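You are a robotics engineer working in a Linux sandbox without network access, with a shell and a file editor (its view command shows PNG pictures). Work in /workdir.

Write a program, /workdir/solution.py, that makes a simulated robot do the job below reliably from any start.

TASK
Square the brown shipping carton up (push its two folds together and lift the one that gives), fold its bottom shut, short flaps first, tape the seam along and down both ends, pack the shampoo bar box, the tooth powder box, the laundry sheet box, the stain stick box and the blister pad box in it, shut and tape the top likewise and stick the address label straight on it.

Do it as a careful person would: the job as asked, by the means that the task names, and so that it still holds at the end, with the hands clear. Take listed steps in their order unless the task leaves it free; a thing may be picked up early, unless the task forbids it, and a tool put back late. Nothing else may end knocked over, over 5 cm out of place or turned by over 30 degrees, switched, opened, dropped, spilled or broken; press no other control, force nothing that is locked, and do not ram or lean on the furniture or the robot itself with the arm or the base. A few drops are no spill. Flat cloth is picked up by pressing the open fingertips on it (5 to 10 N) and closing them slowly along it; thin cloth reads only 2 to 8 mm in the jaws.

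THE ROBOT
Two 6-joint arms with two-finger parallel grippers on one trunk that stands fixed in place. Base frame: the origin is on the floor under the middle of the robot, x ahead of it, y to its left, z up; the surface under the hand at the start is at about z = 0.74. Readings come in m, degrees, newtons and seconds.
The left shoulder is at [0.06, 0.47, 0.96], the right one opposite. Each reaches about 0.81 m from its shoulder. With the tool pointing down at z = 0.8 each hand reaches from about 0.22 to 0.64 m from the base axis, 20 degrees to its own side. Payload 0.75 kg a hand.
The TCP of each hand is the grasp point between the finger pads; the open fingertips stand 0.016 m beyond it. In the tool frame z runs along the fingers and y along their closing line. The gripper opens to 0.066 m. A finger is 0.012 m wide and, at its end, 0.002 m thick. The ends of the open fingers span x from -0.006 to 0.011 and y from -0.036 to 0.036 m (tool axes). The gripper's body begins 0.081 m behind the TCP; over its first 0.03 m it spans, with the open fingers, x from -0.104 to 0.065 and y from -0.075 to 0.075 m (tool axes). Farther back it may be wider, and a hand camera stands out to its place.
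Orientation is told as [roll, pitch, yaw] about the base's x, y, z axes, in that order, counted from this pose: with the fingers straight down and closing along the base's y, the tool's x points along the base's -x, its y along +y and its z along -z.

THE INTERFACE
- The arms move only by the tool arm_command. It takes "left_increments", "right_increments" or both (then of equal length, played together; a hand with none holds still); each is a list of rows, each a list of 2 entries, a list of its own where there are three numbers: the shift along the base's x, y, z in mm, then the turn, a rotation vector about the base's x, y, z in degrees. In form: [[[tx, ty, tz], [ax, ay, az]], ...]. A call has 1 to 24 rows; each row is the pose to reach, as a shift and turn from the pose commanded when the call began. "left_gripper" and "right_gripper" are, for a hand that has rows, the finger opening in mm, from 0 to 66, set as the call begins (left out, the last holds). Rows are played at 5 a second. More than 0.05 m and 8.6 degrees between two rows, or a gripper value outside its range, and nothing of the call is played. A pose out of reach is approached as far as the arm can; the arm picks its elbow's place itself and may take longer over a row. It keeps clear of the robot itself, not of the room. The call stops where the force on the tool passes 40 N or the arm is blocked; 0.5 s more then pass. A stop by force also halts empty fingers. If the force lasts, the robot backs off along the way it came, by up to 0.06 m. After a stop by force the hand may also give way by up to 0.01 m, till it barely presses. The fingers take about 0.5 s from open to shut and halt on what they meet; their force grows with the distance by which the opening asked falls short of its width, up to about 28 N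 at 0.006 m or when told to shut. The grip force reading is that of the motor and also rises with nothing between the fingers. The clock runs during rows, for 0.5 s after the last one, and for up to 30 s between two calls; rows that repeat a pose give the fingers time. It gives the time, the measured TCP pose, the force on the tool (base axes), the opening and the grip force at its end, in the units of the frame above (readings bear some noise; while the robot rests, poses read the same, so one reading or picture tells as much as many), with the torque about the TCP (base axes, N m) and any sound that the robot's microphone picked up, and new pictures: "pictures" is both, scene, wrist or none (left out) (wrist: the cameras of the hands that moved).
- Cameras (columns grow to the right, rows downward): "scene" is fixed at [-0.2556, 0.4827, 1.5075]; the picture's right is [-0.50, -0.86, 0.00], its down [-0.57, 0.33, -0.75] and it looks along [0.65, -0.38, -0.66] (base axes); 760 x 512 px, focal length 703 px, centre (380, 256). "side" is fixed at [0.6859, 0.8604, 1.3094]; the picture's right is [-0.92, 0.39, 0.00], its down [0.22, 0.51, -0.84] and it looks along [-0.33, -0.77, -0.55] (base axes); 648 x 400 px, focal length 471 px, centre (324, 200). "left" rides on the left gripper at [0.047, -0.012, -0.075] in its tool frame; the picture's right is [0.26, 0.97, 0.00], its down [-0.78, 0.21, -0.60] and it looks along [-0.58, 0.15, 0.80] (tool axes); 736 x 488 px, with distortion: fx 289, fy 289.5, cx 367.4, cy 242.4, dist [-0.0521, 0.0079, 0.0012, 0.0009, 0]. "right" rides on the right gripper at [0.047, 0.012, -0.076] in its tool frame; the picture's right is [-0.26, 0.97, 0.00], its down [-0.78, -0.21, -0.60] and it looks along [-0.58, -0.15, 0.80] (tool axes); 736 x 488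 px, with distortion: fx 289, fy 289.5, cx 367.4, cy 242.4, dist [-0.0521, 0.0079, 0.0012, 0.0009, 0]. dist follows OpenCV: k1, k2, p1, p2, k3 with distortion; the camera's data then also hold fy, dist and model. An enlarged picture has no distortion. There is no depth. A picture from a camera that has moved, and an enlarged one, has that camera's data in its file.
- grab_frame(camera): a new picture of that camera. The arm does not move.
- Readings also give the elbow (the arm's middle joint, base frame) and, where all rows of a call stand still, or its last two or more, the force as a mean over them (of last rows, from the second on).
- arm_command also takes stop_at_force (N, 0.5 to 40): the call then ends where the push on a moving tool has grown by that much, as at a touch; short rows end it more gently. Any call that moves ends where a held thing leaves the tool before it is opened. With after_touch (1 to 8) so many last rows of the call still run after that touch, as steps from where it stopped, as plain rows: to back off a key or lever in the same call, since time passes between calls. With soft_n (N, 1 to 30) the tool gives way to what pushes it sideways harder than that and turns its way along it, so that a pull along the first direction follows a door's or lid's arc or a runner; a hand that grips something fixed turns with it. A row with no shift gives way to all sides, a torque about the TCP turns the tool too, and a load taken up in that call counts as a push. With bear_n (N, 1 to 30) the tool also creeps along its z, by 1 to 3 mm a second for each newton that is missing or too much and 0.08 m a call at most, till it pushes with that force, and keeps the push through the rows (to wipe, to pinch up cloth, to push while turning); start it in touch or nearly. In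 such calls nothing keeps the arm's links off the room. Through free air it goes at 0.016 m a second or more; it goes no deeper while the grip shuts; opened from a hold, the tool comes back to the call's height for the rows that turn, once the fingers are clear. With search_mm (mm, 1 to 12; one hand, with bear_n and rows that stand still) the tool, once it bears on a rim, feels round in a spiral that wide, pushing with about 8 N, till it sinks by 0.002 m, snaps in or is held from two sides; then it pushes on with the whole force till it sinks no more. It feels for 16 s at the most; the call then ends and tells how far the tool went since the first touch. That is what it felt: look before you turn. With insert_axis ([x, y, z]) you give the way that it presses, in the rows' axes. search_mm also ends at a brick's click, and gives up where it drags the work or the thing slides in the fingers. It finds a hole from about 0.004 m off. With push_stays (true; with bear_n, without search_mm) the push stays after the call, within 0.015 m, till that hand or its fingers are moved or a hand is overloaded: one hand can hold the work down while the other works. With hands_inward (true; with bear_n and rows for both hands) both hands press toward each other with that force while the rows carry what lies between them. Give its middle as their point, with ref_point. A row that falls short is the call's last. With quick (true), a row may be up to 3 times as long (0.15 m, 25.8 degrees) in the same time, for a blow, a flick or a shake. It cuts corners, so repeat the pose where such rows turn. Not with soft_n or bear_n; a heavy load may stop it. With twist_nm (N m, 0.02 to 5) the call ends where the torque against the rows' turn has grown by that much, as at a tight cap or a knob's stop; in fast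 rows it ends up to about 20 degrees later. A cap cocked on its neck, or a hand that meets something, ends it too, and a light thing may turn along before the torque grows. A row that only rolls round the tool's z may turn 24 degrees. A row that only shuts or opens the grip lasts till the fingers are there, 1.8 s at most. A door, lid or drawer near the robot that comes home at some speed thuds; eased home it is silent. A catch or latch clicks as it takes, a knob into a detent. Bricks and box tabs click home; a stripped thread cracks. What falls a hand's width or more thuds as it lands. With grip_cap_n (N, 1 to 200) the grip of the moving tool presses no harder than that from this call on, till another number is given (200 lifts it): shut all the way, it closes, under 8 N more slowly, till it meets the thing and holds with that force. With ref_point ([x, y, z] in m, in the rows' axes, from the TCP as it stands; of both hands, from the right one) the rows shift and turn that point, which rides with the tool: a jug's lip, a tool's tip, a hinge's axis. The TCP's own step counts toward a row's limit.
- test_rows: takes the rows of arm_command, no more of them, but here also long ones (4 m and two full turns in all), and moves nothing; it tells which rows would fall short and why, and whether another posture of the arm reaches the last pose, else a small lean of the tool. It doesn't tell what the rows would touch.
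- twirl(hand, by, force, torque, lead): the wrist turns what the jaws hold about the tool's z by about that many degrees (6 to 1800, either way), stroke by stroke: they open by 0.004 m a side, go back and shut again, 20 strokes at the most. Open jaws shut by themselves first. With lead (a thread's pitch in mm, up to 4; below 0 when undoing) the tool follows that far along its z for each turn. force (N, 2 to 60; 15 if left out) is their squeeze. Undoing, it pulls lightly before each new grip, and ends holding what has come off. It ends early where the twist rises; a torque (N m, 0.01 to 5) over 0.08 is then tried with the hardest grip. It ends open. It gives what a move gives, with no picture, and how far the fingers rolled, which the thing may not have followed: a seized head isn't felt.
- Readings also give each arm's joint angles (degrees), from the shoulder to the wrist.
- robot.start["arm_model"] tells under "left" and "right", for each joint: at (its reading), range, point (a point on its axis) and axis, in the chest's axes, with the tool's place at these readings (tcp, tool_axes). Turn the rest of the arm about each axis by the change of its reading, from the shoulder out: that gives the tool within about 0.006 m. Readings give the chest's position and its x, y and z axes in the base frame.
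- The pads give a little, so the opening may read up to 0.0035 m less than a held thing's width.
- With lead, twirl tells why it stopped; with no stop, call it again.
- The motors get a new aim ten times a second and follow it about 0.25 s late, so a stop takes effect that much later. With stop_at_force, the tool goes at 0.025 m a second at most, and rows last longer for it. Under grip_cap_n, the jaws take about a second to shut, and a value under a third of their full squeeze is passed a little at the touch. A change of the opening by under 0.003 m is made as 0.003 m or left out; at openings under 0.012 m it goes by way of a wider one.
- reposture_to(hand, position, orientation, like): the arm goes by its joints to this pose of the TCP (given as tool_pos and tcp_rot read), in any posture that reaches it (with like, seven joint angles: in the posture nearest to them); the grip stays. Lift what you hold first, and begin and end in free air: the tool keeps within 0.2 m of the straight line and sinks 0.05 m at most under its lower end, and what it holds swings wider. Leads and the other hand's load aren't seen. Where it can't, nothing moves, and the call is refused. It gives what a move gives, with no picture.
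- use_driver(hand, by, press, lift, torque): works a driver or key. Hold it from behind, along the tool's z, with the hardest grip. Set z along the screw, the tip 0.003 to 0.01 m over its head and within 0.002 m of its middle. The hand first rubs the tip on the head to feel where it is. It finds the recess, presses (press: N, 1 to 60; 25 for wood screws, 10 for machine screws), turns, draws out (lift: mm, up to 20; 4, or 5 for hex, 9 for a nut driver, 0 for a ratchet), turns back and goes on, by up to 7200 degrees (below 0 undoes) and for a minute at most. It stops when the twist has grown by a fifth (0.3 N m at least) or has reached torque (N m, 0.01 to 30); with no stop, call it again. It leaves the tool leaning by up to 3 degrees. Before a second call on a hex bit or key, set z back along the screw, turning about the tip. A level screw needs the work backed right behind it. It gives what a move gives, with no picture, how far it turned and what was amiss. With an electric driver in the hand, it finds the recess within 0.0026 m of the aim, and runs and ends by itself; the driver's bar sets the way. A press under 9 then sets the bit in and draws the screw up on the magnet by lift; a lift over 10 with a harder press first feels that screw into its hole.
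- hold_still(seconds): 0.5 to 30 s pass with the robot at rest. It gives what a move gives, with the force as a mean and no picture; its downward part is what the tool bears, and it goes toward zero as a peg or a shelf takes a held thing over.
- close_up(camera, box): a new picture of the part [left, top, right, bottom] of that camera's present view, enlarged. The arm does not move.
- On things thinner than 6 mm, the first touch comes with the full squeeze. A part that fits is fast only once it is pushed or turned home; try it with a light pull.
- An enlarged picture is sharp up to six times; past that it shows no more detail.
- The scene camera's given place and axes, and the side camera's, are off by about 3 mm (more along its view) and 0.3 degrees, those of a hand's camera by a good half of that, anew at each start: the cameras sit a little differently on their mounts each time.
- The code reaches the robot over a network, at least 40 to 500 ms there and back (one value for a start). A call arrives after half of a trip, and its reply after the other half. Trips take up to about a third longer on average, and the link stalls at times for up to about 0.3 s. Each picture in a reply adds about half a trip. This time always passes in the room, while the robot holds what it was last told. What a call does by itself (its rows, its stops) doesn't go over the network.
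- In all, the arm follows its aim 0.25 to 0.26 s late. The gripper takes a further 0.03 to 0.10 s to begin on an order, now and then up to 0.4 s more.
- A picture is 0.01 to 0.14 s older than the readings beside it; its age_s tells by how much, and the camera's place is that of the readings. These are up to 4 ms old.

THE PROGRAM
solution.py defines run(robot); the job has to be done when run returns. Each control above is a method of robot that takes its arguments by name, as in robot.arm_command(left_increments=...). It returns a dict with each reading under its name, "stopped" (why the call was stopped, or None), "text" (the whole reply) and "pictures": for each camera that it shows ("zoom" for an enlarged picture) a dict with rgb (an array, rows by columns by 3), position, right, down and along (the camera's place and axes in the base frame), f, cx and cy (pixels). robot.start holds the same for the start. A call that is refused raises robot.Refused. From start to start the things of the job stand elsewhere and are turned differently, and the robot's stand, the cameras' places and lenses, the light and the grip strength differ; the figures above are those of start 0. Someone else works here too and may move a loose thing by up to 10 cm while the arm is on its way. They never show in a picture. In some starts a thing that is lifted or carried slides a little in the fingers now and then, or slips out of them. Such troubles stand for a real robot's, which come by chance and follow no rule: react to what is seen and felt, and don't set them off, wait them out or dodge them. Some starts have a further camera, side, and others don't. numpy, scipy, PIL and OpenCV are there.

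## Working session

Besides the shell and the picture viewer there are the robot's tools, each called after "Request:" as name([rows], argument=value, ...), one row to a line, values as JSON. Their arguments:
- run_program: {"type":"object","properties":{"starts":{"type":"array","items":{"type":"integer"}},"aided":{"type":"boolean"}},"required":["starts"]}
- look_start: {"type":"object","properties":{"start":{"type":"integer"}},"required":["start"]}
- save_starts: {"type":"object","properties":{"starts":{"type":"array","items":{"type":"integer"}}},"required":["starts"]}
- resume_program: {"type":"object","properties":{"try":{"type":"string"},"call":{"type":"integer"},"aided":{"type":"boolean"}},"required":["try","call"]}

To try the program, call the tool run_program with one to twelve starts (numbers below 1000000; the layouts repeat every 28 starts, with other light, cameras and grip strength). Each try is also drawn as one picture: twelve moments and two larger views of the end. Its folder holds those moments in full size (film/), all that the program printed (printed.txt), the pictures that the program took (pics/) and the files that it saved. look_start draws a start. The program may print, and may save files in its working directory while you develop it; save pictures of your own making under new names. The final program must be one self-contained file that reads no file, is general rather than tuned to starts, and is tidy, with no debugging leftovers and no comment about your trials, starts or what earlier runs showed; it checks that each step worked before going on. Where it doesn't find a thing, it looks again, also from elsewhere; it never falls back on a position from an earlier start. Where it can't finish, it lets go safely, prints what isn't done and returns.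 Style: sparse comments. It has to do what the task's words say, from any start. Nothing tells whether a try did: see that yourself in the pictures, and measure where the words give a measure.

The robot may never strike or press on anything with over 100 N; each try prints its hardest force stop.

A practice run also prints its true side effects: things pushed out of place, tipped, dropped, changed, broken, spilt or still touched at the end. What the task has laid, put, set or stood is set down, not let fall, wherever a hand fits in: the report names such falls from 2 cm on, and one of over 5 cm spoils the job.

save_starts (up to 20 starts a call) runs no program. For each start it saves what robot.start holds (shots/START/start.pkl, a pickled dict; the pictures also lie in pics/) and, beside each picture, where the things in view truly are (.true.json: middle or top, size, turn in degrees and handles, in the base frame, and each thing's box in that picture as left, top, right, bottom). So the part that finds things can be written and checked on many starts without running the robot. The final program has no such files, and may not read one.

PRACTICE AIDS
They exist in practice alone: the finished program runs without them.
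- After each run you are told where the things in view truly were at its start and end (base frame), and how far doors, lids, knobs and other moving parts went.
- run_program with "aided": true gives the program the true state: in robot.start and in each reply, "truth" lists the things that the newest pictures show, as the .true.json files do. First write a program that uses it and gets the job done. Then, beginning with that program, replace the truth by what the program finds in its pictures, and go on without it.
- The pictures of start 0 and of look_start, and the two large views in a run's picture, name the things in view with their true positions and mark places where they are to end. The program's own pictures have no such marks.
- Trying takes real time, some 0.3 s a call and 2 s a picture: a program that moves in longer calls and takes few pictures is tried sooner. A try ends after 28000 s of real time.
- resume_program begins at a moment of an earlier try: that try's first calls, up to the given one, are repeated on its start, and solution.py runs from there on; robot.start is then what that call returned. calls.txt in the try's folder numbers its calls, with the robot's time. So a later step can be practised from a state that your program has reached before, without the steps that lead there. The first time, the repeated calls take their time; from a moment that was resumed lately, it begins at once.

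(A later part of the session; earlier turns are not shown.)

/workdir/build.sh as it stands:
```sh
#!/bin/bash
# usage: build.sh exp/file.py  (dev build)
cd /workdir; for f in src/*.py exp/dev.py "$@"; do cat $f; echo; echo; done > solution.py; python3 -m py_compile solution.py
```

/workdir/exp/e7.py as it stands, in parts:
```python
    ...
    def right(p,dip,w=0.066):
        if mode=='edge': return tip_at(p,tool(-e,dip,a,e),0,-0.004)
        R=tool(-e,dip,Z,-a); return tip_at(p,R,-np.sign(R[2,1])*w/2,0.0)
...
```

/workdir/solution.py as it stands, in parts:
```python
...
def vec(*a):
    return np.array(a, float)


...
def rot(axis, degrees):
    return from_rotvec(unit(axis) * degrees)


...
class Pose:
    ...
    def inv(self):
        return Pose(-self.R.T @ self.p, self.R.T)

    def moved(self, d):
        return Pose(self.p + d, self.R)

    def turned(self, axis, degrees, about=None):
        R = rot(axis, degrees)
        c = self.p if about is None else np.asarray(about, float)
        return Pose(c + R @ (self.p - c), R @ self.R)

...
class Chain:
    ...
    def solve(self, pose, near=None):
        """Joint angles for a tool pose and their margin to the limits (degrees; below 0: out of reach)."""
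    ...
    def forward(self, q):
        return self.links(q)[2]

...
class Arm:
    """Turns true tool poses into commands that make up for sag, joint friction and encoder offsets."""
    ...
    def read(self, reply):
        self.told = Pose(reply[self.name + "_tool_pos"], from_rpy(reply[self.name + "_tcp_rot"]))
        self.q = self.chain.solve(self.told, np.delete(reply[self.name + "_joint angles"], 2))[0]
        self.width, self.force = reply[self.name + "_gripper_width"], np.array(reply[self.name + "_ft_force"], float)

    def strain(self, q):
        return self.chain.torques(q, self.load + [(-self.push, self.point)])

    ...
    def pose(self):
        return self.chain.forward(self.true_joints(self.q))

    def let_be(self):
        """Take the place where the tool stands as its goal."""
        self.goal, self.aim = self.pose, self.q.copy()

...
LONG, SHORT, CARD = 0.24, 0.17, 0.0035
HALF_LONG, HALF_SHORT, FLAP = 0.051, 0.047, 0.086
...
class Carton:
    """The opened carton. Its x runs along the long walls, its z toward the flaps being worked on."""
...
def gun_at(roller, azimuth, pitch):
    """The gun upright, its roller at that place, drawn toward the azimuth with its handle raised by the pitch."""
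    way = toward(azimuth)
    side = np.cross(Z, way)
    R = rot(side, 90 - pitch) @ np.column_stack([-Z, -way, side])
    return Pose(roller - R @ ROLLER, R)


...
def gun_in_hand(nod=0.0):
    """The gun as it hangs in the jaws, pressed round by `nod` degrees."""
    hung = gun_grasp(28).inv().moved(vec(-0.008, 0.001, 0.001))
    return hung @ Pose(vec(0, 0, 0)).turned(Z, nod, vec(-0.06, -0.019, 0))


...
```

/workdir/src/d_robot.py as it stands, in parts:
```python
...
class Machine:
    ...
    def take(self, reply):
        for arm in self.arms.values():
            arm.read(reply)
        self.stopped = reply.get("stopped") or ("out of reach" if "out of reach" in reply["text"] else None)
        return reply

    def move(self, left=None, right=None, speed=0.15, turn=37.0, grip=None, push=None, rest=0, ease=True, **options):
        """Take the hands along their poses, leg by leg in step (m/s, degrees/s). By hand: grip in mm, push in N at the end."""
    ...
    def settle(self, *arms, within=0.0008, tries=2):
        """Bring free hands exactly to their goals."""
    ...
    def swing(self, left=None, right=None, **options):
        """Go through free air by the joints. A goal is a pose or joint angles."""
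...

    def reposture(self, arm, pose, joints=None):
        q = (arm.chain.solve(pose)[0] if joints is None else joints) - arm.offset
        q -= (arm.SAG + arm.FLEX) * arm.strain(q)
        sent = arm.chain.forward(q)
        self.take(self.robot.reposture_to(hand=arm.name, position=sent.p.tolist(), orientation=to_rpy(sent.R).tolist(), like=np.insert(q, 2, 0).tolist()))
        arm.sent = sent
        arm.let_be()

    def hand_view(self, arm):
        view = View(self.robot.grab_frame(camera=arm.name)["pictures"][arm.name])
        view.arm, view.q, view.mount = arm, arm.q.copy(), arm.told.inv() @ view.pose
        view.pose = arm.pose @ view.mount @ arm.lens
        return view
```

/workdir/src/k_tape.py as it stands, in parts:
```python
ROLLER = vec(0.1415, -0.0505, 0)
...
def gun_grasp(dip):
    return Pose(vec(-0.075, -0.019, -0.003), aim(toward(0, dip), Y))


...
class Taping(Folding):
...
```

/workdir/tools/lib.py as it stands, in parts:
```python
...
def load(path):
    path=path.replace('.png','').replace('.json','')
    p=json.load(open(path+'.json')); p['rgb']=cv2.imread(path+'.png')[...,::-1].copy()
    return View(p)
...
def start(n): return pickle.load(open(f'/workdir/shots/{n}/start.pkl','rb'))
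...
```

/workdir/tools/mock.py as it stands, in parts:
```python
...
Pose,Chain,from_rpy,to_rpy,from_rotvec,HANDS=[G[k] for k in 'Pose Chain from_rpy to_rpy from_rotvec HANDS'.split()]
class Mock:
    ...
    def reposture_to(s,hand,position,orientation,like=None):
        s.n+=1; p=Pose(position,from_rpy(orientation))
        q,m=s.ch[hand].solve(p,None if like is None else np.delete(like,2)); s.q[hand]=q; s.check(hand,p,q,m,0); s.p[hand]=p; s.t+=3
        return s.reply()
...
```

```bash
cd /workdir; cat src/k_tape.py exp/dev.py exp/e24.py; cat tools/lg.sh tools/zm.sh tools/ckpt.py tools/mock.py
```

```text
ROLLER = vec(0.1415, -0.0505, 0)


def gun_at(roller, azimuth, pitch):
    """The gun upright, its roller at that place, drawn toward the azimuth with its handle raised by the pitch."""
    way = toward(azimuth)
    side = np.cross(Z, way)
    R = rot(side, 90 - pitch) @ np.column_stack([-Z, -way, side])
    return Pose(roller - R @ ROLLER, R)


def gun_grasp(dip):
    return Pose(vec(-0.075, -0.019, -0.003), aim(toward(0, dip), Y))


def gun_in_hand(nod=0.0):
    """The gun as it hangs in the jaws, pressed round by `nod` degrees."""
    hung = gun_grasp(28).inv().moved(vec(-0.008, 0.001, 0.001))
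    return hung @ Pose(vec(0, 0, 0)).turned(Z, nod, vec(-0.06, -0.019, 0))


def round_corners(carton, corner, turn, out=0.0, up=0.0):
    """Each hand's jaws astride an upright edge, with the carton turned about its middle."""
    poses = []
    for side in (1, -1):
        spin = rot(Z, turn) @ carton.pose.R
        way = side * spin @ unit(vec(*corner, 0))
        p = carton.pose.p + side * spin @ vec(corner[0] * (LONG / 2 + CARD), corner[1] * (SHORT / 2 + CARD), 0)
        fingers = toward(-50 * side, 77)
        poses.append(tip_at(p + (out - 0.011) * way + (HALF_LONG - 0.018 + up) * Z, aim(fingers, side * np.cross(Z, way) * -side)))
    return poses


class Taping(Folding):
    def take_gun(self, gun):
        arm = self.right
        grasp = gun @ gun_grasp(44)
        above = grasp.moved(0.1 * Z)
        self.reposture(arm, above, arm.chain.solve(above, vec(0, 0, 0, 0, -30, 0))[0])
        self.move(right=grasp.moved(0.03 * Z), grip={"right": 60})
        self.settle(arm, tries=1)
        self.move(right=grasp, speed=0.05)
        self.move(grip={"right": 0}, rest=3)
        held = gun_in_hand()
        arm.load, arm.point = [(-3.4 * Z, held @ vec(0.02, 0, 0))], held @ ROLLER
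        self.move(right=grasp.moved(0.13 * Z), speed=0.08, tag='lift')

    def put_gun(self, gun):
        arm = self.right
        grasp = gun @ Pose(vec(0, 0, 0)).turned(Z, 4.5, vec(-0.06, -0.019, 0)) @ gun_grasp(44)
        above = grasp.moved(0.27 * Z)
        self.reposture(arm, above, arm.chain.solve(above, vec(0, 0, 0, 0, -30, 0))[0])
        self.move(right=grasp.moved(0.09 * Z))
        self.move(right=grasp.moved(0.04 * Z), speed=0.05, tag='nose')
        arm.load = []
        self.move(right=grasp.moved(0.002 * Z), speed=0.04, tag='down')
        self.move(grip={"right": 60}, rest=2)
        self.move(right=grasp.moved(0.1 * Z - 0.02 * gun.R[:, 0]), tag='off')

    def draw_tape(self, carton):
        """Lay a strip from the middle of the seam to its right end and down the wall."""
        arm, way = self.right, carton.pose.R[:, 0]
        top = carton.pose @ vec(0, 0, HALF_LONG + CARD)
        at = lambda along, up, pitch, nod: gun_at(top + along * way + up * Z, carton.yaw, pitch) @ gun_in_hand(nod).inv()
        self.move(right=arm.goal.moved((top[2] + 0.15 - arm.goal.p[2]) * Z))
        self.reposture(arm, at(0.12, 0.11, 32, 8))
        self.move(right=[at(0.0, 0.08, 32, 8), at(-0.035, 0.055, 32, 8)])
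        self.settle(arm, within=0.002, tries=1); self.t_roller(carton)
        arm.point = gun_in_hand(8) @ ROLLER
        self.move(right=at(-0.035, 0.012, 32, 8), push={"right": -8 * Z}, speed=0.03, rest=1, tag='press'); self.t_roller(carton)
        self.move(right=[at(0.08, 0.012, 29, 8), at(0.108, 0.012, 27, 8)], speed=0.04, tag='draw'); self.t_roller(carton)
        arm.point = gun_in_hand(-4.5) @ ROLLER
        self.move(right=at(0.165, -0.028, 39, -4.5), push={"right": 0}, speed=0.03, tag='off'); self.t_roller(carton)
        self.move(right=[at(0.155, -0.013, 34, -4.5), at(0.136, -0.013, 34, -4.5)], speed=0.04, tag='wall'); self.t_roller(carton)
        self.move(push={"right": -5 * way}, rest=2, tag='press'); self.t_roller(carton)
        self.move(right=at(0.136, -0.058, 34, -4.5), speed=0.03, tag='down'); self.t_roller(carton)
        self.move(right=at(0.155, -0.058, 34, -4.5), push={"right": 0}, speed=0.04)
        self.move(right=at(0.18, 0.06, 42, -4.5), speed=0.08, tag='snap'); self.t_roller(carton)

    def turn_about(self, carton):
        """Turn the carton half round, caught by two opposite edges."""
        for corner, turn in (((-1, -1), -85), ((1, -1), -95)):
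            at = lambda *a, **k: round_corners(carton, corner, *a, **k)
            for arm in self.arms.values():
                arm.point = vec(0.0025, 0, 0.016)
            self.swing(*at(0, out=0.012, up=0.07), grip={"left": 56, "right": 56})
            self.both([at(0, out=0.012), at(0)], speed=0.06, tag='cage')
            self.both([at(t) for t in np.linspace(0, turn, 9)[1:]], speed=0.08, tag='turn')
            self.both([at(turn, out=0.012), at(turn, out=0.012, up=0.07)], speed=0.1)
            carton = self.t_carton(Carton(carton.pose.turned(Z, turn)))
        return Carton(carton.pose.turned(Z, 180))
import json, pickle, time
T0 = time.time()
LOG = open('log.txt', 'w')
def log(*a):
    print(*a, file=LOG, flush=True)
np.set_printoptions(precision=4, suppress=True, linewidth=200)
def r1(v, k=1): return np.round(np.array(v) * k, 1).tolist()
LAYOUTS = {0: [-0.26, 0.48, 1.51], 1: [0.11, 1.27, 2.07], 2: [-0.04, 0.58, 1.73], 3: [0.04, 1.01, 1.65], 4: [0.13, 0.43, 1.66], 5: [0.12, 1.05, 1.7], 6: [0.34, 0.76, 1.49], 7: [-0.44, -0.71, 1.77], 8: [0.35, -0.58, 1.67], 9: [0.5, 0.89, 1.54], 10: [0.86, 1.16, 1.67], 11: [0.75, 0.91, 1.9], 12: [0.16, 0.5, 1.71], 13: [0.32, 0.78, 1.42], 14: [0.24, 0.76, 1.47], 15: [0.21, 0.94, 1.38], 16: [-0.01, 1.51, 1.87], 17: [0.19, 0.57, 1.73], 18: [0.08, -0.73, 1.54], 19: [0.33, -0.48, 1.72], 20: [0.14, 0.85, 1.39], 21: [-0.03, 1.41, 1.94], 22: [0.17, -0.74, 1.52], 23: [-0.56, -0.65, 1.73], 24: [-0.14, -0.66, 1.67], 25: [0.82, -0.57, 1.59], 26: [0.02, 0.6, 1.63], 27: [0.31, 1.0, 1.43]}
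CAL = {12: ([1.2, -3.0, 0.0], -0.1, [[-0.6, -0.5, -0.2, 2.9, -1.1, -0.7], [1.3, 0.6, -0.1, -2.7, -0.6, 4.5]]), 15: ([-10.7, 8.2, 0.0], 0.7, [[-0.2, -0.5, 0.3, -2.6, 3.0, -1.8], [0.6, -0.9, 0.3, 1.3, -1.1, 0.7]]), 23: ([-2.0, -0.9, 0.0], -0.5, [[0.1, -0.3, -0.1, 0.8, -0.3, -2.1], [1.5, -0.7, 0.2, -4.6, 0.0, 1.8]]), 9: ([-3.6, -2.6, 0.0], -0.5, [[-0.6, -0.9, 0.4, 3.3, -0.3, 0.8], [1.4, -0.6, 0.3, -4.6, 0.4, -1.4]]), 2: ([1.7, 0.7, 0.0], -0.4, [[-1.0, -0.4, 0.3, 3.1, -1.9, 1.7], [1.5, -0.4, -0.2, -3.4, -0.8, 2.0]]), 22: ([1.8, 2.6, 0.0], -0.3, [[1.1, -0.3, 0.1, -2.8, -1.7, 1.7], [-0.0, -0.5, -0.4, 0.9, -0.8, 5.3]]), 26: ([-2.5, -5.7, 0.0], -0.0, [[-0.2, -0.5, -0.4, 3.2, -0.8, 1.6], [-0.9, -0.9, 0.5, 1.4, 1.1, -0.3]]), 5: ([-0.6, -1.4, 0.0], -0.4, [[-0.3, -0.4, -0.2, 2.4, -0.8, 1.9], [-2.1, -1.1, 0.3, 5.0, 0.8, 2.2]]), 21: ([-5.8, 4.7, 0.0], 0.4, [[0.6, -0.6, 0.5, -3.5, 0.8, 2.1], [0.2, -1.2, 0.8, 1.0, -1.5, 1.6]])}
class Spy:
    def __init__(s, robot): s.r = robot; s.start = robot.start; s.Refused = robot.Refused; s.n = 0; s.truth = {}; s.last = robot.start; s.rec = []; s.note(robot.start)
    def note(s, r):
        for t in r.get('truth') or []: s.truth[t['name'].replace('brown shipping carton', 'C').strip()] = t
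        if 'left_tool_pos' in r: s.last = r
    def __getattr__(s, name):
        def f(**k):
            r = getattr(s.r, name)(**k); s.n += 1; s.note(r)
            s.rec.append((name, k, {a: b for a, b in r.items() if a not in ('pictures', 'text')}))
            return r
        return f
class Dev(Taping):
    def __init__(s, robot):
        s.mock = getattr(robot, 'mock', False) is True
        super().__init__(Spy(robot)); s.truth = s.robot.truth; s.states = {}; s.keep = {}; s.err = (vec(0, 0, 0), 0)
        s.base = 0
        if len(s.fixed) < 2:
            for cam in ('scene', 'side'): s.fixed[cam] = View(s.robot.grab_frame(camera=cam)['pictures'][cam])
    def show(s, tag='', hands=HANDS):
        r = s.robot.last
        out = '[%d] %s t=%.1f rt=%.0f %s' % (s.robot.n, tag, r['t'], time.time() - T0, r.get('stopped') or '')
        for h in hands:
            a = s.arms[h]; p = a.pose
            out += ' | %s %s d=%s r=%s F=%s w=%.1f q=%s' % (h[0], np.round(p.p * 1000).astype(int).tolist(), r1(-a.lag, 1000), r1(rotvec(p.R @ a.goal.R.T)), np.round(r[h + '_ft_force']).astype(int).tolist(), a.width * 1000, np.round(a.q).astype(int).tolist())
        out += ' # ' + s.state()
        extra = [l for l in r['text'].split('\n') if l and not l.startswith(('left_', 'right_', 'chest', 't:', 'stop', 'truth')) and 'joints allow' not in l]
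        if extra: out += ' || ' + ' | '.join(extra)[:200]
        log(out.replace(', ', ' '))
        s.states[s.robot.n] = s.freeze()
    def move(s, left=None, right=None, tag='', **k):
        ok = super().move(left, right, **k)
        s.show(tag, [h for h, p in zip(HANDS, (left, right)) if p is not None or h in (k.get('grip') or {}) or h in (k.get('push') or {})])
        return ok
    def reposture(s, arm, *a, **k):
        super().reposture(arm, *a, **k); s.show('reposture', [arm.name])
    def snap(s, cam='scene', at=None, half=0.25):
        if at is None or cam not in s.fixed: r = s.robot.grab_frame(camera=cam)
        else:
            v = s.fixed[cam]; u, w = v.project(at); hh = v.f[0] * half / norm(v.pose.p - at); hw = hh * v.size[0] / v.size[1]
            r = s.robot.close_up(camera=cam, box=[int(max(0, u - hw)), int(max(0, w - hh)), int(min(v.size[0], u + hw)), int(min(v.size[1], w + hh))])
        log('[%d] picture' % s.robot.n, cam)
    def state(s):
        T = s.truth
        out = ' '.join('%s=%s' % (''.join(w[0] for w in k.split()[1:]), t['now']) for k, t in sorted(T.items()) if k.startswith('C ') and 'now' in t and k not in ('C back wall', 'C right wall') and abs(t['now']) > 0.45)
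        if 'C' in T: t = T['C']; out += ' C=%s/%d/%d' % (np.round(np.array(t['centre']) * 1000).astype(int).tolist(), t['yaw'], t.get('tilt', 0))
        return out
    @property
    def theta(s): return s.truth['C left wall']['now']
    def true_flat(s):
        th = s.truth
        if 'C' in th: t = th['C']; return Pose([*t['centre'][:2], 0.74], rot(Z, t['yaw']))
        t = th['C left wall']; R = rot(Z, heading(t['axis']) + 90); return Pose(vec(*t['centre'][:2], 0.74) + 0.035 * R[:, 0], R)
    def cal(s):
        F0 = s.true_flat()
        if s.mock:
            globals()['calibrate'] = lambda v, f: (f, 1, 0)
        F, ok, doubt = s.calibrate(F0)
        log('cal', r1(F.p - F0.p, 1000), r1(heading(F.R[:, 0]) - heading(F0.R[:, 0])), round(ok, 2), [r1(a.offset) for a in s.arms.values()])
        return F
    def cached(s, n):
        dp, dy, offs = CAL[n]
        for a, o in zip(s.arms.values(), offs): a.offset = vec(*o); a.let_be()
        s.left.drift[1], s.right.drift[1] = 0.13, 0.38
        s.err = (vec(*dp) / 1000, dy)
        return s.flat()
    def flat(s):
        F = s.true_flat()
        return F.moved(s.err[0]).turned(Z, s.err[1])
    def done(s):
        pickle.dump(s.robot.rec, open('rec.pkl', 'wb')); pickle.dump(s.states, open('states.pkl', 'wb'))
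    def freeze(s):
        def plain(v):
            if isinstance(v, Pose): return ('Pose', v.p.tolist(), v.R.tolist())
            if isinstance(v, np.ndarray): return ('arr', v.tolist())
            if isinstance(v, dict): return {k: plain(x) for k, x in v.items()}
            if isinstance(v, (list, tuple)): return [plain(x) for x in v]
            return v.item() if isinstance(v, np.generic) else v
        arms = {h: {k: v for k, v in vars(a).items() if k not in ('chain', 'told', 'q', 'width', 'force')} for h, a in s.arms.items()}
        return plain(dict(arms=arms, keep=s.keep, n=s.robot.n, truth=s.truth))
    def thaw(s, state):
        def back(v):
            if isinstance(v, tuple): return Pose(v[1], v[2]) if v[0] == 'Pose' else np.array(v[1])
            if isinstance(v, dict): return {k: back(x) for k, x in v.items()}
            return [back(x) for x in v] if isinstance(v, list) else v
        state = back(state)
        for h, a in s.arms.items(): vars(a).update(state['arms'][h])
        s.keep, s.robot.n = state['keep'], state['n'] + s.robot.n
        for k, v in state['truth'].items(): s.truth.setdefault(k, v)
    def seen(s):
        s.fresh = {}
        for cam in s.fixed:
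            r = s.robot.grab_frame(camera=cam)
            for t in r.get('truth') or []:
                if 'carton' in t['name']: s.fresh[t['name'].replace('brown shipping carton', 'C').strip()] = t
    def t_carton(s, guess, bottom=True):
        """Fit the carton's true pose to the parts in view."""
        if s.mock: return guess
        s.seen(); T = s.fresh; names = ['front', 'right', 'back', 'left']
        th = next((t['now'] if 'back' not in k else 180 - t['now'] for k, t in T.items() if k.endswith('wall')), s.theta)
        def make(x): return Carton(Pose(guess.pose.p + x[:3], from_rotvec(x[3:]) @ guess.pose.R), th)
        def res(x):
            c, out = make(x), []
            for k, n in enumerate(names):
                t = T.get('C' if k == 0 else 'C %s wall' % n)
                if t: out += list(c.hinge(k) @ vec(0, CARD / 2, -(HALF_SHORT if k % 2 else HALF_LONG)) - t['centre'])
                for end, w in ((1, 'bottom'), (-1, 'top')):
                    t = T.get('C %s %s flap' % (n, w))
                    if t: out += list(c.flap(k, t['now'], end) @ vec(0, CARD / 2, FLAP / 2) - t['centre'])
            return np.r_[out, x[3:] * 1e-6]
        f = least_squares(res, np.zeros(6), x_scale=[.001] * 3 + [1] * 3); c = make(f.x)
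        log('carton', r1(c.pose.p, 1000), 'yaw', r1(heading(c.pose.R[:, 0])), 'z', np.round(c.pose.R[:, 2], 2), 'th', th, 'parts', len(T), 'res', r1(np.abs(f.fun).max(), 1000), s.state())
        c.pose = c.pose.moved(s.err[0])
        return c
    def t_held(s, guess):
        """The gun's pose in the hand, from the truth."""
        g = s.truth.get('red tape gun')
        if s.mock or not g: return guess
        P = s.right.pose; c = P.inv() @ (np.array(g['centre']) + s.err[0]); a = P.R.T @ unit(np.array(g['centre']) - g['handles'][0])
        dip, side = np.degrees(np.arctan2(-a[0], a[2])), np.degrees(np.arcsin(a[1])) - 9.9
        R = aim(toward(0, dip), Y).T @ rot(Z, side)
        log('held', r1(c, 1000), 'dip %.1f side %.1f w %.1f' % (dip, side, s.right.width * 1000), s.robot.last['right_ft_torque'])
        return Pose(c, R)
    def t_roller(s, c):
        if s.mock: return
        G = s.right.pose @ s.t_held(None); L = c.pose.inv() @ G; r = L @ ROLLER - (HALF_LONG + CARD) * Z
        log('   roller', r1(r, 1000), 'pitch %.1f yaw %.1f tilt %.1f' % (np.degrees(np.arctan2(-L.R[2, 0], -L.R[0, 0])), np.degrees(np.arcsin(-L.R[0, 2])), np.degrees(np.arcsin(L.R[2, 2]))))
def layout(robot):
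    p = robot.start['pictures']['scene']['position']
    return min(LAYOUTS, key=lambda k: norm(np.array(p) - LAYOUTS[k]))
def gun_truth(d):
    if d.mock: return Pose([0.574,-0.251,0.769],rot(Z,8))
    d.robot.grab_frame(camera='right'); t=d.truth['red tape gun']; log('gun',t['centre'],t['yaw'],t['tilt'])
    return Pose([*t['centre'][:2],0.769],rot(Z,t['yaw'])).moved(d.err[0])
def run(robot):
    d=Dev(robot); L,Rt=d.left,d.right
    try:
        n=min(LAYOUTS,key=lambda k:norm(d.fixed['scene'].pose.p-LAYOUTS[k]))
        d.err=(vec(*CAL[n][0])/1000,0)
        if not d.mock: d.thaw(STATES[n])
        c=d.t_carton(Carton(Pose([0.39,MY,TABLE+HALF],rot(Z,-90))))
        if d.mock: d.reposture(L,astride_seam(c,-0.08))
        G=gun_truth(d); d.take_gun(G); d.draw_tape(c); d.snap('side',c.pose.p,0.2)
        d.move(push={'left':0}); d.move(L.goal.moved(0.08*Z))
        d.put_gun(G); gun_truth(d)
        d.reposture(Rt,Pose([0.4,-0.25,1.03],TOOL0))
        c=d.t_carton(c); c=d.turn_about(c); d.snap('scene',c.pose.p,0.2); d.keep['c']=c.pose; d.keep['G']=G; d.show()
    finally: d.done()
import os
MY=float(os.environ.get('MY',0))
#!/bin/bash
# lg.sh run start tail [width] [sed-extra]
cd /workdir; r=$(printf "runs/%03d_start%d" $1 $2); echo $r; tail -5 $r/printed.txt; grep -v '] picture' $r/log.txt | sed -e 's/stopped in row \([0-9]* (.\).*measured one/STOP \1/' -e 's/ r=\[[^]]*\]//g' -e 's/ w=[0-9.]* q=\[[^]]*\]//g' -e 's/ rt=[0-9]*//' -e 's/  */ /g' -e "${5:-s/xxx//}" | tail -${3:-30} | cut -c1-${4:-220}
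#!/bin/bash
# zm.sh run start [cols] [scale] [glob]
cd /workdir; rm -f view/m.png; r=$(printf "runs/%03d_start%d" $1 $2); python tools/mont.py view/m.png ${3:-3} ${4:-0.6} $r/pics/${5:-*zoom}.png
"""ckpt.py RUN START CALL [...] -> exp/state.py"""
import sys,pickle,glob
a=list(map(int,sys.argv[1:])); out={}
for r,s,c in zip(a[::3],a[1::3],a[2::3]):
    d=glob.glob('/workdir/runs/%03d_start%d*'%(r,s))[0]
    st=pickle.load(open(d+'/states.pkl','rb'))
    k=max(n for n in st if n<=c); x=st[k]; x['n']=c; out[s]=x; print(d,k)
open('/workdir/exp/state.py','w').write('STATES = %r\n'%out)
"""Kinematic dry run of solution.py: python3 tools/mock.py START"""
import sys,pickle,json,glob,os,numpy as np
src=open('/workdir/solution.py').read()
os.makedirs('/tmp/mock',exist_ok=True); os.chdir('/tmp/mock')
G={'__name__':'sol'}; exec(compile(src,'solution.py','exec'),G)
Pose,Chain,from_rpy,to_rpy,from_rotvec,HANDS=[G[k] for k in 'Pose Chain from_rpy to_rpy from_rotvec HANDS'.split()]
class Mock:
    mock=True
    class Refused(Exception): pass
    def __init__(s,n):
        s.start=pickle.load(open(f'/workdir/shots/{n}/start.pkl','rb'))
        th={}
        for f in glob.glob(f'/workdir/shots/{n}/pics/*.true.json'):
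            for t in json.load(open(f))['things']: th[t['name']]=t
        if os.path.exists('/workdir/tools/guns.json'):
            g=json.load(open('/workdir/tools/guns.json')).get(str(n))
            if g: th['red tape gun']=g
        s.start['truth']=list(th.values())
        s.ch={h:Chain(s.start['arm_model'][h],np.array([0,0,.96])) for h in HANDS}
        s.q={h:s.ch[h].at.copy() for h in HANDS}; s.p={h:G['Arm'](h,s.start).sent for h in HANDS}
        s.w={h:0.066 for h in HANDS}; s.t=0; s.n=0
    def reply(s,pics=False):
        r=dict(s.start); r['t']=s.t; r['text']=''
        for h in HANDS:
            r[h+'_tool_pos']=s.p[h].p.tolist(); r[h+'_tcp_rot']=to_rpy(s.p[h].R).tolist(); r[h+'_joint angles']=np.insert(s.q[h],2,0).tolist(); r[h+'_gripper_width']=s.w[h]
        r['pictures']=dict(s.start['pictures'],zoom=s.start['pictures']['scene'])
        return r
    def check(s,h,p,q,m,k):
        msg=[]
        if m<1: msg.append('limit %.0f q=%s'%(m,np.round(q)))
        if np.abs(q-s.q[h]).max()>25: msg.append('jump %s->%s'%(np.round(s.q[h]),np.round(q)))
        body=p@np.array([[x,y,z] for x,z in((-0.03,-0.081),(0.03,-0.081),(0.03,-0.13),(-0.03,-0.13)) for y in(-0.075,0.075)]+[[-0.104,y,z] for y in(-0.03,0.03) for z in(-0.081,-0.13)]+[[0.065,0,-0.081],[0.04,0,-0.2],[-0.04,0,-0.2],[0,0.04,-0.2],[0,-0.04,-0.2]])
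        if body[:,2].min()<0.745: msg.append('table %.3f'%body[:,2].min())
        if ((body[:,0]<0.185)&(body[:,2]<0.845)).any(): msg.append('platform')
        if msg and (s.n,h) not in s.said: s.said.add((s.n,h)); print('call',s.n,'row',k,h,msg)
    said=set()
    def arm_command(s,**a):
        s.n+=1
        for h in HANDS:
            rows=a.get(h+'_increments')
            if rows is None: continue
            assert 1<=len(rows)<=24
            c=s.p[h]
            for k,(d,r) in enumerate(rows):
                p=Pose(c.p+np.array(d)/1000,from_rotvec(r)@c.R)
                g=s.p[h].gap(p)
                assert a.get('quick') or (g[0]<0.0501 and g[1]<8.6),(s.n,g)
                q,m=s.ch[h].solve(p,s.q[h]); s.check(h,p,q,m,k); s.q[h]=q; s.p[h]=p
            if a.get(h+'_gripper') is not None: s.w[h]=a[h+'_gripper']/1000
            n=len(rows)
        s.t+=0.2*n+0.7
        return s.reply()
    def reposture_to(s,hand,position,orientation,like=None):
        s.n+=1; p=Pose(position,from_rpy(orientation))
        q,m=s.ch[hand].solve(p,None if like is None else np.delete(like,2)); s.q[hand]=q; s.check(hand,p,q,m,0); s.p[hand]=p; s.t+=3
        return s.reply()
    def grab_frame(s,**a): s.n+=1; return s.reply()
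    def close_up(s,**a): s.n+=1; return s.reply()
    def hold_still(s,seconds): s.n+=1; s.t+=seconds; return s.reply()
for n in sys.argv[1:]:
    m=Mock(int(n)); m.said=set(); G['run'](m); print('start',n,'calls',m.n,'t %.0f'%m.t)
```

Request:
resume_program(try="043_start9", call=76, aided=true)

```text
start 9: the program crashed; ended at 144 s after 13 calls; force stops 0; side effects: wj carton back bottom is still touched; wj carton front bottom is still touched; wj gun is still touched; picture: runs/044_start9/film.png
truly, at the start (base frame, m): brown shipping carton middle [0.447, 0.091, 0.742], turned -94.0 degrees; shampoo bar box middle [0.374, 0.376, 0.757], turned -178.0 degrees; brown shipping carton inside top [0.402, 0.095, 0.828], turned -94.0 degrees; tooth powder box middle [0.51, 0.356, 0.758], turned -23.0 degrees; laundry sheet box middle [0.598, 0.466, 0.755], turned 5.0 degrees; stain stick box middle [0.545, 0.561, 0.756], turned -170.0 degrees; blister pad box middle [0.732, 0.308, 0.753], turned -6.0 degrees; address label middle [0.538, -0.456, 0.815], turned -97.0 degrees; brown shipping carton back bottom flap middle [0.34, -0.071, 0.752], turned to 0.0 degrees (shut 90.0, open 0.0); brown shipping carton right bottom flap middle [0.341, -0.106, 0.745], turned to -0.0 degrees (shut 90.0, open 0.0); brown shipping carton front bottom flap middle [0.353, 0.098, 0.742], turned to 0.0 degrees (shut 90.0, open 0.0); brown shipping carton back wall middle [0.434, -0.078, 0.752], turned to 178.0 degrees (shut 90.0, open 0.0); brown shipping carton left bottom flap middle [0.36, 0.133, 0.749], turned to 0.0 degrees (shut 90.0, open 0.0); brown shipping carton left wall middle [0.449, 0.126, 0.749], turned to 2.0 degrees (shut 90.0,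 open 0.0); brown shipping carton back top flap middle [0.527, -0.085, 0.752], turned to 0.0 degrees (shut 90.0, open 0.0); brown shipping carton front top flap middle [0.54, 0.084, 0.742], turned to 0.0 degrees (shut 90.0, open 0.0)
truly, at the end (base frame, m): brown shipping carton middle [0.299, 0.001, 0.876], turned -87.0 degrees; shampoo bar box middle [0.374, 0.376, 0.757], turned -178.0 degrees; brown shipping carton inside top [0.385, 0.006, 0.922], turned -87.0 degrees; tooth powder box middle [0.51, 0.356, 0.758], turned -23.0 degrees; laundry sheet box middle [0.598, 0.466, 0.755], turned 5.0 degrees; stain stick box middle [0.545, 0.561, 0.756], turned -170.0 degrees; blister pad box middle [0.732, 0.308, 0.753], turned -6.0 degrees; address label middle [0.538, -0.456, 0.815], turned -97.0 degrees; brown shipping carton left bottom flap middle [0.381, 0.085, 0.923], turned to 90.0 degrees (shut 90.0, open 0.0); brown shipping carton left wall middle [0.38, 0.127, 0.875], turned to 89.9 degrees (shut 90.0, open 0.0); brown shipping carton back bottom flap middle [0.428, 0.008, 0.928], turned to 90.3 degrees (shut 90.0, open 0.0); brown shipping carton front bottom flap middle [0.341, 0.004, 0.927], turned to 90.3 degrees (shut 90.0, open 0.0); red tape gun middle [0.574, -0.244, 1.068], turned 9.0 degrees; brown shipping carton back wall middle [0.472, 0.01, 0.878], turned to 90.1 degrees (shut 90.0, open 0.0); brown shipping carton left top flap middle [0.381, 0.126, 0.785], turned to 0.0 degrees (shut 90.0, open 0.0); brown shipping carton right bottom flap middle [0.389, -0.073, 0.925], turned to 90.0 degrees (shut 90.0, open 0.0)
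truly, parts that move: brown shipping carton back bottom flap turns from 90 (shut) to 0 (open) degrees: 0 at the start, -1.5 to 90.3 on the way, 90.3 at the end; brown shipping carton right bottom flap turns from 90 (shut) to 0 (open) degrees: -0 at the start, -0 to 103.8 on the way, 90 at the end; brown shipping carton front bottom flap turns from 90 (shut) to 0 (open) degrees: 0 at the start, -1.4 to 90.3 on the way, 90.3 at the end; brown shipping carton back wall turns from 90 (shut) to 0 (open) degrees: 178 at the start, 89.2 to 178 on the way, 90.1 at the end; brown shipping carton left bottom flap turns from 90 (shut) to 0 (open) degrees: 0 at the start, 0 to 97.2 on the way, 90 at the end; brown shipping carton left wall turns from 90 (shut) to 0 (open) degrees: 2 at the start, 2 to 90.8 on the way, 89.9 at the end; brown shipping carton back top flap turns from 90 (shut) to 0 (open) degrees: 0 at the start, -1 to 1.4 on the way, -1 at the end; brown shipping carton front top flap turns from 90 (shut) to 0 (open) degrees: 0 at the start, 0 to 0.8 on the way, 0.5 at the end
Traceback (most recent call last):
  File "solution.py", line 929, in run
    G=gun_truth(d); d.take_gun(G); d.draw_tape(c); d.snap('side',c.pose.p,0.2)
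                                   ~~~~~~~~~~~^^^
  File "solution.py", line 746, in draw_tape
    self.reposture(arm, at(0.12, 0.11, 32, 8))
    ~~~~~~~~~~~~~~^^^^^^^^^^^^^^^^^^^^^^^^^^^^
  File "solution.py", line 817, in reposture
    super().reposture(arm, *a, **k); s.show('reposture', [arm.name])
    ~~~~~~~~~~~~~~~~~^^^^^^^^^^^^^^
  File "solution.py", line 366, in reposture
    self.take(self.robot.reposture_to(hand=arm.name, position=sent.p.tolist(), orientation=to_rpy(sent.R).tolist(), like=np.insert(q, 2, 0).tolist()))
              ~~~~~~~~~~~~~~~~~~~~~~~^^^^^^^^^^^^^^^^^^^^^^^^^^^^^^^^^^^^^^^^^^^^^^^^^^^^^^^^^^^^^^^^^^^^^^^^^^^^^^^^^^^^^^^^^^^^^^^^^^^^^^^^^^^^^^^^
  File "solution.py", line 790, in f
    r = getattr(s.r, name)(**k); s.n += 1; s.note(r)
Refused: it found no way there; nothing moved
```

```bash
cd /workdir; tools/lg.sh 44 9 90 260
```

```text
runs/044_start9
           ~~~~~~~~~~~~^^
Refused: it found no way there; nothing moved
carton [385.5, 5.2, 876.0] yaw -87.3 z [-0.01 0.01 1. ] th 89.9 parts 10 res 1.8 bbf=90.3 btf=-1.0 fbf=90.3 ftf=3.5 lbf=90.0 lw=89.9 rbf=90.0 C=[299, 1, 876]/-87/89
gun [0.574, -0.251, 0.769] 8.0 0
[82] reposture t=134.0 | r [502 -281 874] d=[-0.0 -0.0 -0.0] F=[0 -1 2] # bbf=90.3 btf=-1.0 fbf=90.3 ftf=3.5 lbf=90.0 lw=89.9 rbf=90.0 C=[299 1 876]/-87/89
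[83] t=135.5 | r [500 -283 799] d=[1.4 -0.1 2.5] F=[-4 -2 4] # bbf=90.3 btf=-1.0 fbf=90.3 ftf=3.5 lbf=90.0 lw=89.9 rbf=90.0 C=[299 1 876]/-87/89
[84] t=136.3 | r [499 -283 796] d=[0.7 -0.1 0.0] F=[-4 -2 4] # bbf=90.3 btf=-1.0 fbf=90.3 ftf=3.5 lbf=90.0 lw=89.9 rbf=90.0 C=[299 1 876]/-87/89
[85] t=137.8 | r [499 -282 767] d=[0.1 1.3 1.2] F=[-3 -2 4] # bbf=90.3 btf=-1.0 fbf=90.3 ftf=3.5 lbf=90.0 lw=89.9 rbf=90.0 C=[299 1 876]/-87/89
[86] t=139.5 | r [499 -281 767] d=[0.6 1.5 1.2] F=[-3 -2 3] # bbf=90.3 btf=-1.0 fbf=90.3 ftf=3.5 lbf=90.0 lw=89.9 rbf=90.0 C=[299 1 876]/-87/89
[87] lift t=141.9 | r [496 -282 894] d=[-3.1 0.5 -2.0] F=[3 1 -9] # bbf=90.3 btf=-1.0 fbf=90.3 ftf=3.5 lbf=90.0 lw=89.9 rbf=90.0 C=[299 1 876]/-87/89
[88] t=144.0 | r [496 -279 1080] d=[-2.6 3.9 -0.9] F=[4 2 -8] # bbf=90.3 btf=-1.0 fbf=90.3 ftf=3.5 lbf=90.0 lw=89.9 rbf=90.0 C=[299 1 876]/-87/89
```

```bash
cd /workdir; grep -n "" runs/044_start9/log.txt | tail -3 | cut -c1-250; cat exp/e19.py | head -60; cat > /tmp/t1.py <<'E'
import pickle,os
os.chdir('/tmp')
G={'__name__':'x'}; exec(open('/workdir/solution.py').read(),G); globals().update(G)
st=pickle.load(open('/workdir/shots/9/start.pkl','rb'))
R=Arm('right',st)
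c=Carton(Pose([0.382,0.003,0.876],rot(Z,-87)))
way=c.pose.R[:,0]; top=c.pose@vec(0,0,HALF_LONG+CARD)
at=lambda along,up,pitch,nod: gun_at(top+along*way+up*Z,c.yaw,pitch)@gun_in_hand(nod).inv()
for k in [(0.12,0.11,32,8),(0,0.08,32,8),(-0.035,0.012,32,8),(0.108,0.012,27,8),(0.165,-0.028,39,-4.5),(0.136,-0.058,34,-4.5),(0.18,0.06,42,-4.5)]:
    p=at(*k); print(k,p.p,np.round(p.R[:,2],2),np.round(R.chain.solve(p)[0]),np.round(R.chain.solve(p,vec(0,0,0,0,-30,0))[0]))
E
python3 /tmp/t1.py
```

```text
7:[86]  t=139.5 rt=182  | r [499 -281 767] d=[0.6 1.5 1.2] r=[-0.0 -0.2 -0.0] F=[-3 -2 3] w=21.9 q=[28 34 121 45 -25 -21] # bbf=90.3 btf=-1.0 fbf=90.3 ftf=3.5 lbf=90.0 lw=89.9 rbf=90.0 C=[299 1 876]/-87/89
8:[87] lift t=141.9 rt=194  | r [496 -282 894] d=[-3.1 0.5 -2.0] r=[-0.5 0.1 0.3] F=[3 1 -9] w=21.7 q=[28 13 121 104 -16 -83] # bbf=90.3 btf=-1.0 fbf=90.3 ftf=3.5 lbf=90.0 lw=89.9 rbf=90.0 C=[299 1 876]/-87/89
9:[88]  t=144.0 rt=203  | r [496 -279 1080] d=[-2.6 3.9 -0.9] r=[0.0 0.6 0.5] F=[4 2 -8] w=21.7 q=[28 -3 100 161 -41 -145] # bbf=90.3 btf=-1.0 fbf=90.3 ftf=3.5 lbf=90.0 lw=89.9 rbf=90.0 C=[299 1 876]/-87/89
def run(robot):
    d=Dev(robot); d.err=(vec(-0.0036,-0.0026,0),0); L,Rt=d.left,d.right
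    try:
        if not d.mock: d.thaw(STATES[9])
        c=d.t_carton(Carton(Pose([0.396,-0.024,TABLE+HALF],rot(Z,-32)),90)); e=c.pose.R[:,0]
        g=Pose([-0.075,-0.019,-0.003],aim(vec(np.cos(np.radians(31)),0,-np.sin(np.radians(31))),-Y))
        s=heading(-e); t=toward(s); o=c.pose@vec(0.12+CARD,0,HALF_LONG+0.003)
        T=lambda u,h,pitch: gun_at(o+u*t+h*Z,s,pitch)@g
        if d.mock: d.reposture(Rt,T(0.05,0.09,60)); d.reposture(L,Pose([0.29,0.19,1.007],hand(-32,33,0)))
        Rt.point=g.inv()@ROLLER; L.point=vec(-0.0025,0,0.016)
        def look(u=0.12):
            d.snap('scene',o+u*t,0.13); log(t_gun(d,o,t))
        hold=lambda h: tip_at(c.pose@vec(0,0.058,HALF_LONG+CARD+h),hand(-105,42,180),-0.0025)
        for h in(0.1,0.115,0.14): d.move(right=T(0.04,h,25),speed=0.03,tag='lift'); log(t_gun(d,o,t))
        d.swing(hold(0.03),grip={'left':40}); d.move(hold(0),speed=0.04); d.move(push={'left':-14*Z},tag='hold')
        D=vec(-0.015,-0.07,0); d.move(hold(0).moved(D),speed=0.04,tag='drag')
        c=d.t_carton(Carton(c.pose.moved(D),90)); e=c.pose.R[:,0]; s=heading(-e); t=toward(s); o=c.pose@vec(0.12+CARD,0,HALF_LONG+0.003)
        d.move(right=[T(-0.05,0.05,70),T(-0.04,-0.065,97)],tag='beside'); d.settle(Rt,tries=1)
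        d.move(right=T(-0.012,-0.065,97),speed=0.03,tag='touch'); log(t_gun(d,o,t))
        for f in(3,5,7): d.move(push={'right':f*t},rest=2,tag='press %d'%f); log(t_gun(d,o,t))
        for h in(-0.045,-0.025,-0.005): d.move(right=T(-0.012,h,97),speed=0.03,tag='up'); log(t_gun(d,o,t))
        d.snap('side',o,0.13)
        d.move(right=[T(-0.012*sincos(a)[1],0.012*sincos(a)[0],97-a/6) for a in(30,60,90)],push={'right':-12*Z+2*t},speed=0.02,tag='edge'); look(0.05)
        d.move(right=T(0.08,0.012,68),speed=0.04,tag='top'); log(t_gun(d,o,t))
        d.move(right=T(0.16,0.012,55),speed=0.04,tag='top'); look()
        d.move(right=T(0.24,0.012,42),speed=0.04,tag='top'); look(0.2)
        d.move(right=[T(0.247+0.012*sincos(a)[0],0.012*sincos(a)[1],42-a/7) for a in(30,60,90)],push={'right':-7*t-2*Z},speed=0.02,tag='edge'); look(0.24)
        for h in(-0.03,-0.05,-0.07): d.move(right=T(0.259,h,28),speed=0.03,tag='down'); log(t_gun(d,o,t))
        look(0.24)
        d.move(right=T(0.28,-0.065,28),speed=0.03,push={'right':0},tag='off'); look(0.24)
        d.move(right=T(0.30,0.05,22),speed=0.05,tag='away'); look(0.24)
    finally: d.done()
(0.12, 0.11, 32, 8) [ 0.3876 -0.287   1.1858] [-0.5   0.65 -0.57] [  7.  16.  61.  57. 122.  15.] [  7.  16.  61.  57. 122.  15.]
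(0, 0.08, 32, 8) [ 0.3813 -0.1671  1.1558] [-0.5   0.65 -0.57] [ 22.  20.  60.  57. 108.  21.] [ 22.  20.  60.  57. 108.  21.]
(-0.035, 0.012, 32, 8) [ 0.3795 -0.1322  1.0878] [-0.5   0.65 -0.57] [26. 22. 70. 55. 98. 13.] [26. 22. 70. 55. 98. 13.]
(0.108, 0.012, 27, 8) [ 0.3876 -0.287   1.0725] [-0.51  0.7  -0.51] [  6.  15.  86.  52. 109.  -8.] [  6.  15.  86.  52. 109.  -8.]
(0.165, -0.028, 39, -4.5) [ 0.3891 -0.3156  1.0641] [-0.51  0.7  -0.5 ] [  2.  16.  88.  50. 111. -12.] [  2.  16.  88.  50. 111. -12.]
(0.136, -0.058, 34, -4.5) [ 0.3883 -0.3001  1.0201] [-0.51  0.74 -0.43] [  3.  19.  94.  53. 105. -21.] [  3.  19.  94.  53. 105. -21.]
(0.18, 0.06, 42, -4.5) [ 0.3894 -0.3219  1.1599] [-0.51  0.67 -0.54] [  2.  14.  70.  55. 123.   5.] [  2.  14.  70.  55. 123.   5.]
```

```bash
cd /workdir; python3 - <<'E'
import re
p='src/d_robot.py'; s=open(p).read()
old=s[s.index("    def reposture(self"):s.index("    def hand_view")]
new='''    def reposture(self, arm, goal):
        """Let the robot find the way to a pose or to joint angles, also through a straight wrist."""
        q = (arm.chain.solve(goal)[0] if isinstance(goal, Pose) else goal) - arm.offset
        q -= (arm.SAG + arm.FLEX) * arm.strain(q)
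        sent = arm.chain.forward(q)
        self.take(self.robot.reposture_to(hand=arm.name, position=sent.p.tolist(), orientation=to_rpy(sent.R).tolist(), like=np.insert(q, 2, 0).tolist()))
        arm.sent = sent
        arm.let_be()

'''
open(p,'w').write(s.replace(old,new))
p='src/k_tape.py'; s=open(p).read()
old=s[s.index("class Taping"):s.index("    def draw_tape")]
new='''class Taping(Folding):
    def over_gun(self, grasp):
        """Joint angles well over the grasp: with the wrist bent up as it is there, and with the wrist bent down."""
        chain = self.right.chain
        wrist = chain.solve(grasp.moved(0.03 * Z), vec(0, 0, 0, 0, -30, 0))[0][3:]
        bent_up = np.r_[chain.solve(grasp.moved(0.12 * Z))[0][:3], wrist]
        return bent_up, np.r_[chain.solve(grasp.moved(0.3 * Z))[0][:3], wrist[0], 35, wrist[2]]

    def take_gun(self, gun):
        arm = self.right
        grasp = gun @ gun_grasp(44)
        bent_up, bent_down = self.over_gun(grasp)
        self.reposture(arm, bent_up)
        self.swing(right=arm.chain.solve(grasp.moved(0.03 * Z), bent_up)[0], grip={"right": 60})
        self.settle(arm, tries=1)
        self.move(right=grasp, speed=0.05)
        self.move(grip={"right": 0}, rest=3)
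        held = gun_in_hand()
        arm.load, arm.point = [(-3.4 * Z, held @ vec(0.02, 0, 0))], held @ ROLLER
        self.move(right=grasp.moved(0.03 * Z), speed=0.05)
        self.swing(right=bent_up, speed=0.1, tag='lift')
        self.reposture(arm, bent_down)

    def put_gun(self, gun):
        arm = self.right
        grasp = gun @ Pose(vec(0, 0, 0)).turned(Z, 4.5, vec(-0.06, -0.019, 0)) @ gun_grasp(44)
        bent_up, bent_down = self.over_gun(grasp)
        self.swing(right=bent_down)
        self.reposture(arm, bent_up)
        self.swing(right=arm.chain.solve(grasp.moved(0.04 * Z), bent_up)[0], speed=0.06, tag='nose')
        arm.load = []
        self.move(right=grasp.moved(0.002 * Z), speed=0.04, tag='down')
        self.move(grip={"right": 60}, rest=2)
        self.move(right=grasp.moved(0.03 * Z - 0.01 * gun.R[:, 0]), tag='off')
        self.swing(right=bent_up)
        self.reposture(arm, bent_down)

'''
s=s.replace(old,new)
s=s.replace('''        self.move(right=arm.goal.moved((top[2] + 0.15 - arm.goal.p[2]) * Z))
        self.reposture(arm, at(0.12, 0.11, 32, 8))
''','''        self.swing(right=at(0.08, 0.09, 32, 8), speed=0.15)
''')
open(p,'w').write(s)
E
sed -i 's/        d.reposture(Rt,Pose(\[0.4,-0.25,1.03\],TOOL0))//' exp/e24.py
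cat > /tmp/t2.py <<'E'
import pickle,os
os.chdir('/tmp')
G={'__name__':'x'}; exec(open('/workdir/solution.py').read(),G); globals().update(G)
st=pickle.load(open('/workdir/shots/9/start.pkl','rb'))
class F: pass
f=F(); f.right=R=Arm('right',st)
c=Carton(Pose([0.382,0.003,0.876],rot(Z,-87)))
way=c.pose.R[:,0]; top=c.pose@vec(0,0,HALF_LONG+CARD)
at=lambda along,up,pitch,nod: gun_at(top+along*way+up*Z,c.yaw,pitch)@gun_in_hand(nod).inv()
for g in ([0.574,-0.251,8],[0.39,-0.2,0],[0.45,-0.54,20],[0.57,-0.5,-3],[0.42,-0.16,23]):
    grasp=Pose([g[0],g[1],0.769],rot(Z,g[2]))@gun_grasp(44)
    a,b=Taping.over_gun(f,grasp); q0=R.chain.solve(grasp,a)[0]; q3=R.chain.solve(at(0.08,0.09,32,8))[0]
    print(g,np.round(q0),np.round(a),np.round(b),np.round(q3))
    for u,v in((q0,a),(a,b),(b,q3)):
        print('    ',[np.round(R.chain.forward(u+s*(v-u))@(gun_in_hand()@ROLLER),2).tolist() for s in (0,.25,.5,.75,1)])
E
./build.sh exp/state.py exp/e24.py; python3 /tmp/t2.py; python3 tools/mock.py 9
```

```text
[0.574, -0.251, 8] [ 30.  34. 121.  41. -24. -23.] [ 30.  14. 120.  48. -21. -31.] [ 30.  -2. 103.  48.  35. -31.] [ 12.  16.  65.  56. 116.  14.]
     [[0.72, -0.28, 0.71], [0.73, -0.27, 0.77], [0.74, -0.27, 0.82], [0.75, -0.26, 0.87], [0.75, -0.26, 0.93]]
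     [[0.75, -0.26, 0.93], [0.74, -0.19, 0.95], [0.72, -0.13, 0.98], [0.68, -0.07, 1.02], [0.62, -0.02, 1.07]]
     [[0.62, -0.02, 1.07], [0.58, -0.0, 1.04], [0.53, -0.01, 1.02], [0.46, -0.04, 1.0], [0.39, -0.1, 1.0]]
[0.39, -0.2, 0] [ 66.  29. 136.  81. -42. -21.] [ 66.   4. 136.  88. -41. -29.] [ 66. -15. 116.  88.  35. -29.] [ 12.  16.  65.  56. 116.  14.]
     [[0.53, -0.25, 0.71], [0.54, -0.23, 0.76], [0.55, -0.22, 0.8], [0.55, -0.21, 0.84], [0.55, -0.2, 0.88]]
     [[0.55, -0.2, 0.88], [0.51, -0.07, 0.89], [0.44, 0.06, 0.94], [0.33, 0.15, 1.04], [0.2, 0.18, 1.15]]
     [[0.2, 0.18, 1.15], [0.24, 0.18, 1.16], [0.29, 0.14, 1.12], [0.35, 0.05, 1.06], [0.39, -0.1, 1.0]]
[0.45, -0.54, 20] [-40.  27. 141. -71. -41.  15.] [-40.   1. 141. -78. -40.  24.] [-40. -19. 121. -78.  35.  24.] [ 12.  16.  65.  56. 116.  14.]
     [[0.6, -0.54, 0.71], [0.62, -0.55, 0.76], [0.63, -0.56, 0.81], [0.64, -0.57, 0.87], [0.64, -0.57, 0.92]]
     [[0.64, -0.57, 0.92], [0.64, -0.7, 0.93], [0.61, -0.82, 0.99], [0.54, -0.93, 1.08], [0.43, -1.0, 1.17]]
     [[0.43, -1.0, 1.17], [0.47, -0.95, 1.06], [0.55, -0.73, 0.92], [0.54, -0.38, 0.88], [0.39, -0.1, 1.0]]
[0.57, -0.5, -3] [ -7.  30. 132.  -7. -28.   3.] [ -7.   7. 132.  -8. -23.   4.] [ -7. -11. 113.  -8.  35.   4.] [ 12.  16.  65.  56. 116.  14.]
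     [[0.71, -0.56, 0.71], [0.73, -0.56, 0.77], [0.74, -0.56, 0.83], [0.75, -0.56, 0.89], [0.75, -0.56, 0.96]]
     [[0.75, -0.56, 0.96], [0.75, -0.57, 0.96], [0.74, -0.59, 0.97], [0.72, -0.6, 0.99], [0.69, -0.61, 1.0]]
     [[0.69, -0.61, 1.0], [0.67, -0.5, 0.93], [0.62, -0.35, 0.9], [0.52, -0.19, 0.93], [0.39, -0.1, 1.0]]
[0.42, -0.16, 23] [ 51.  28. 138.  37. -34. -11.] [ 51.   3. 138.  43. -30. -19.] [ 51. -17. 118.  43.  35. -19.] [ 12.  16.  65.  56. 116.  14.]
     [[0.57, -0.15, 0.71], [0.58, -0.14, 0.77], [0.59, -0.12, 0.83], [0.6, -0.12, 0.89], [0.6, -0.11, 0.95]]
     [[0.6, -0.11, 0.95], [0.57, -0.05, 0.95], [0.52, 0.0, 0.97], [0.46, 0.05, 1.0], [0.38, 0.08, 1.04]]
     [[0.38, 0.08, 1.04], [0.4, 0.07, 1.01], [0.41, 0.04, 1.0], [0.4, -0.02, 1.0], [0.39, -0.1, 1.0]]
start 9 calls 40 t 87
```

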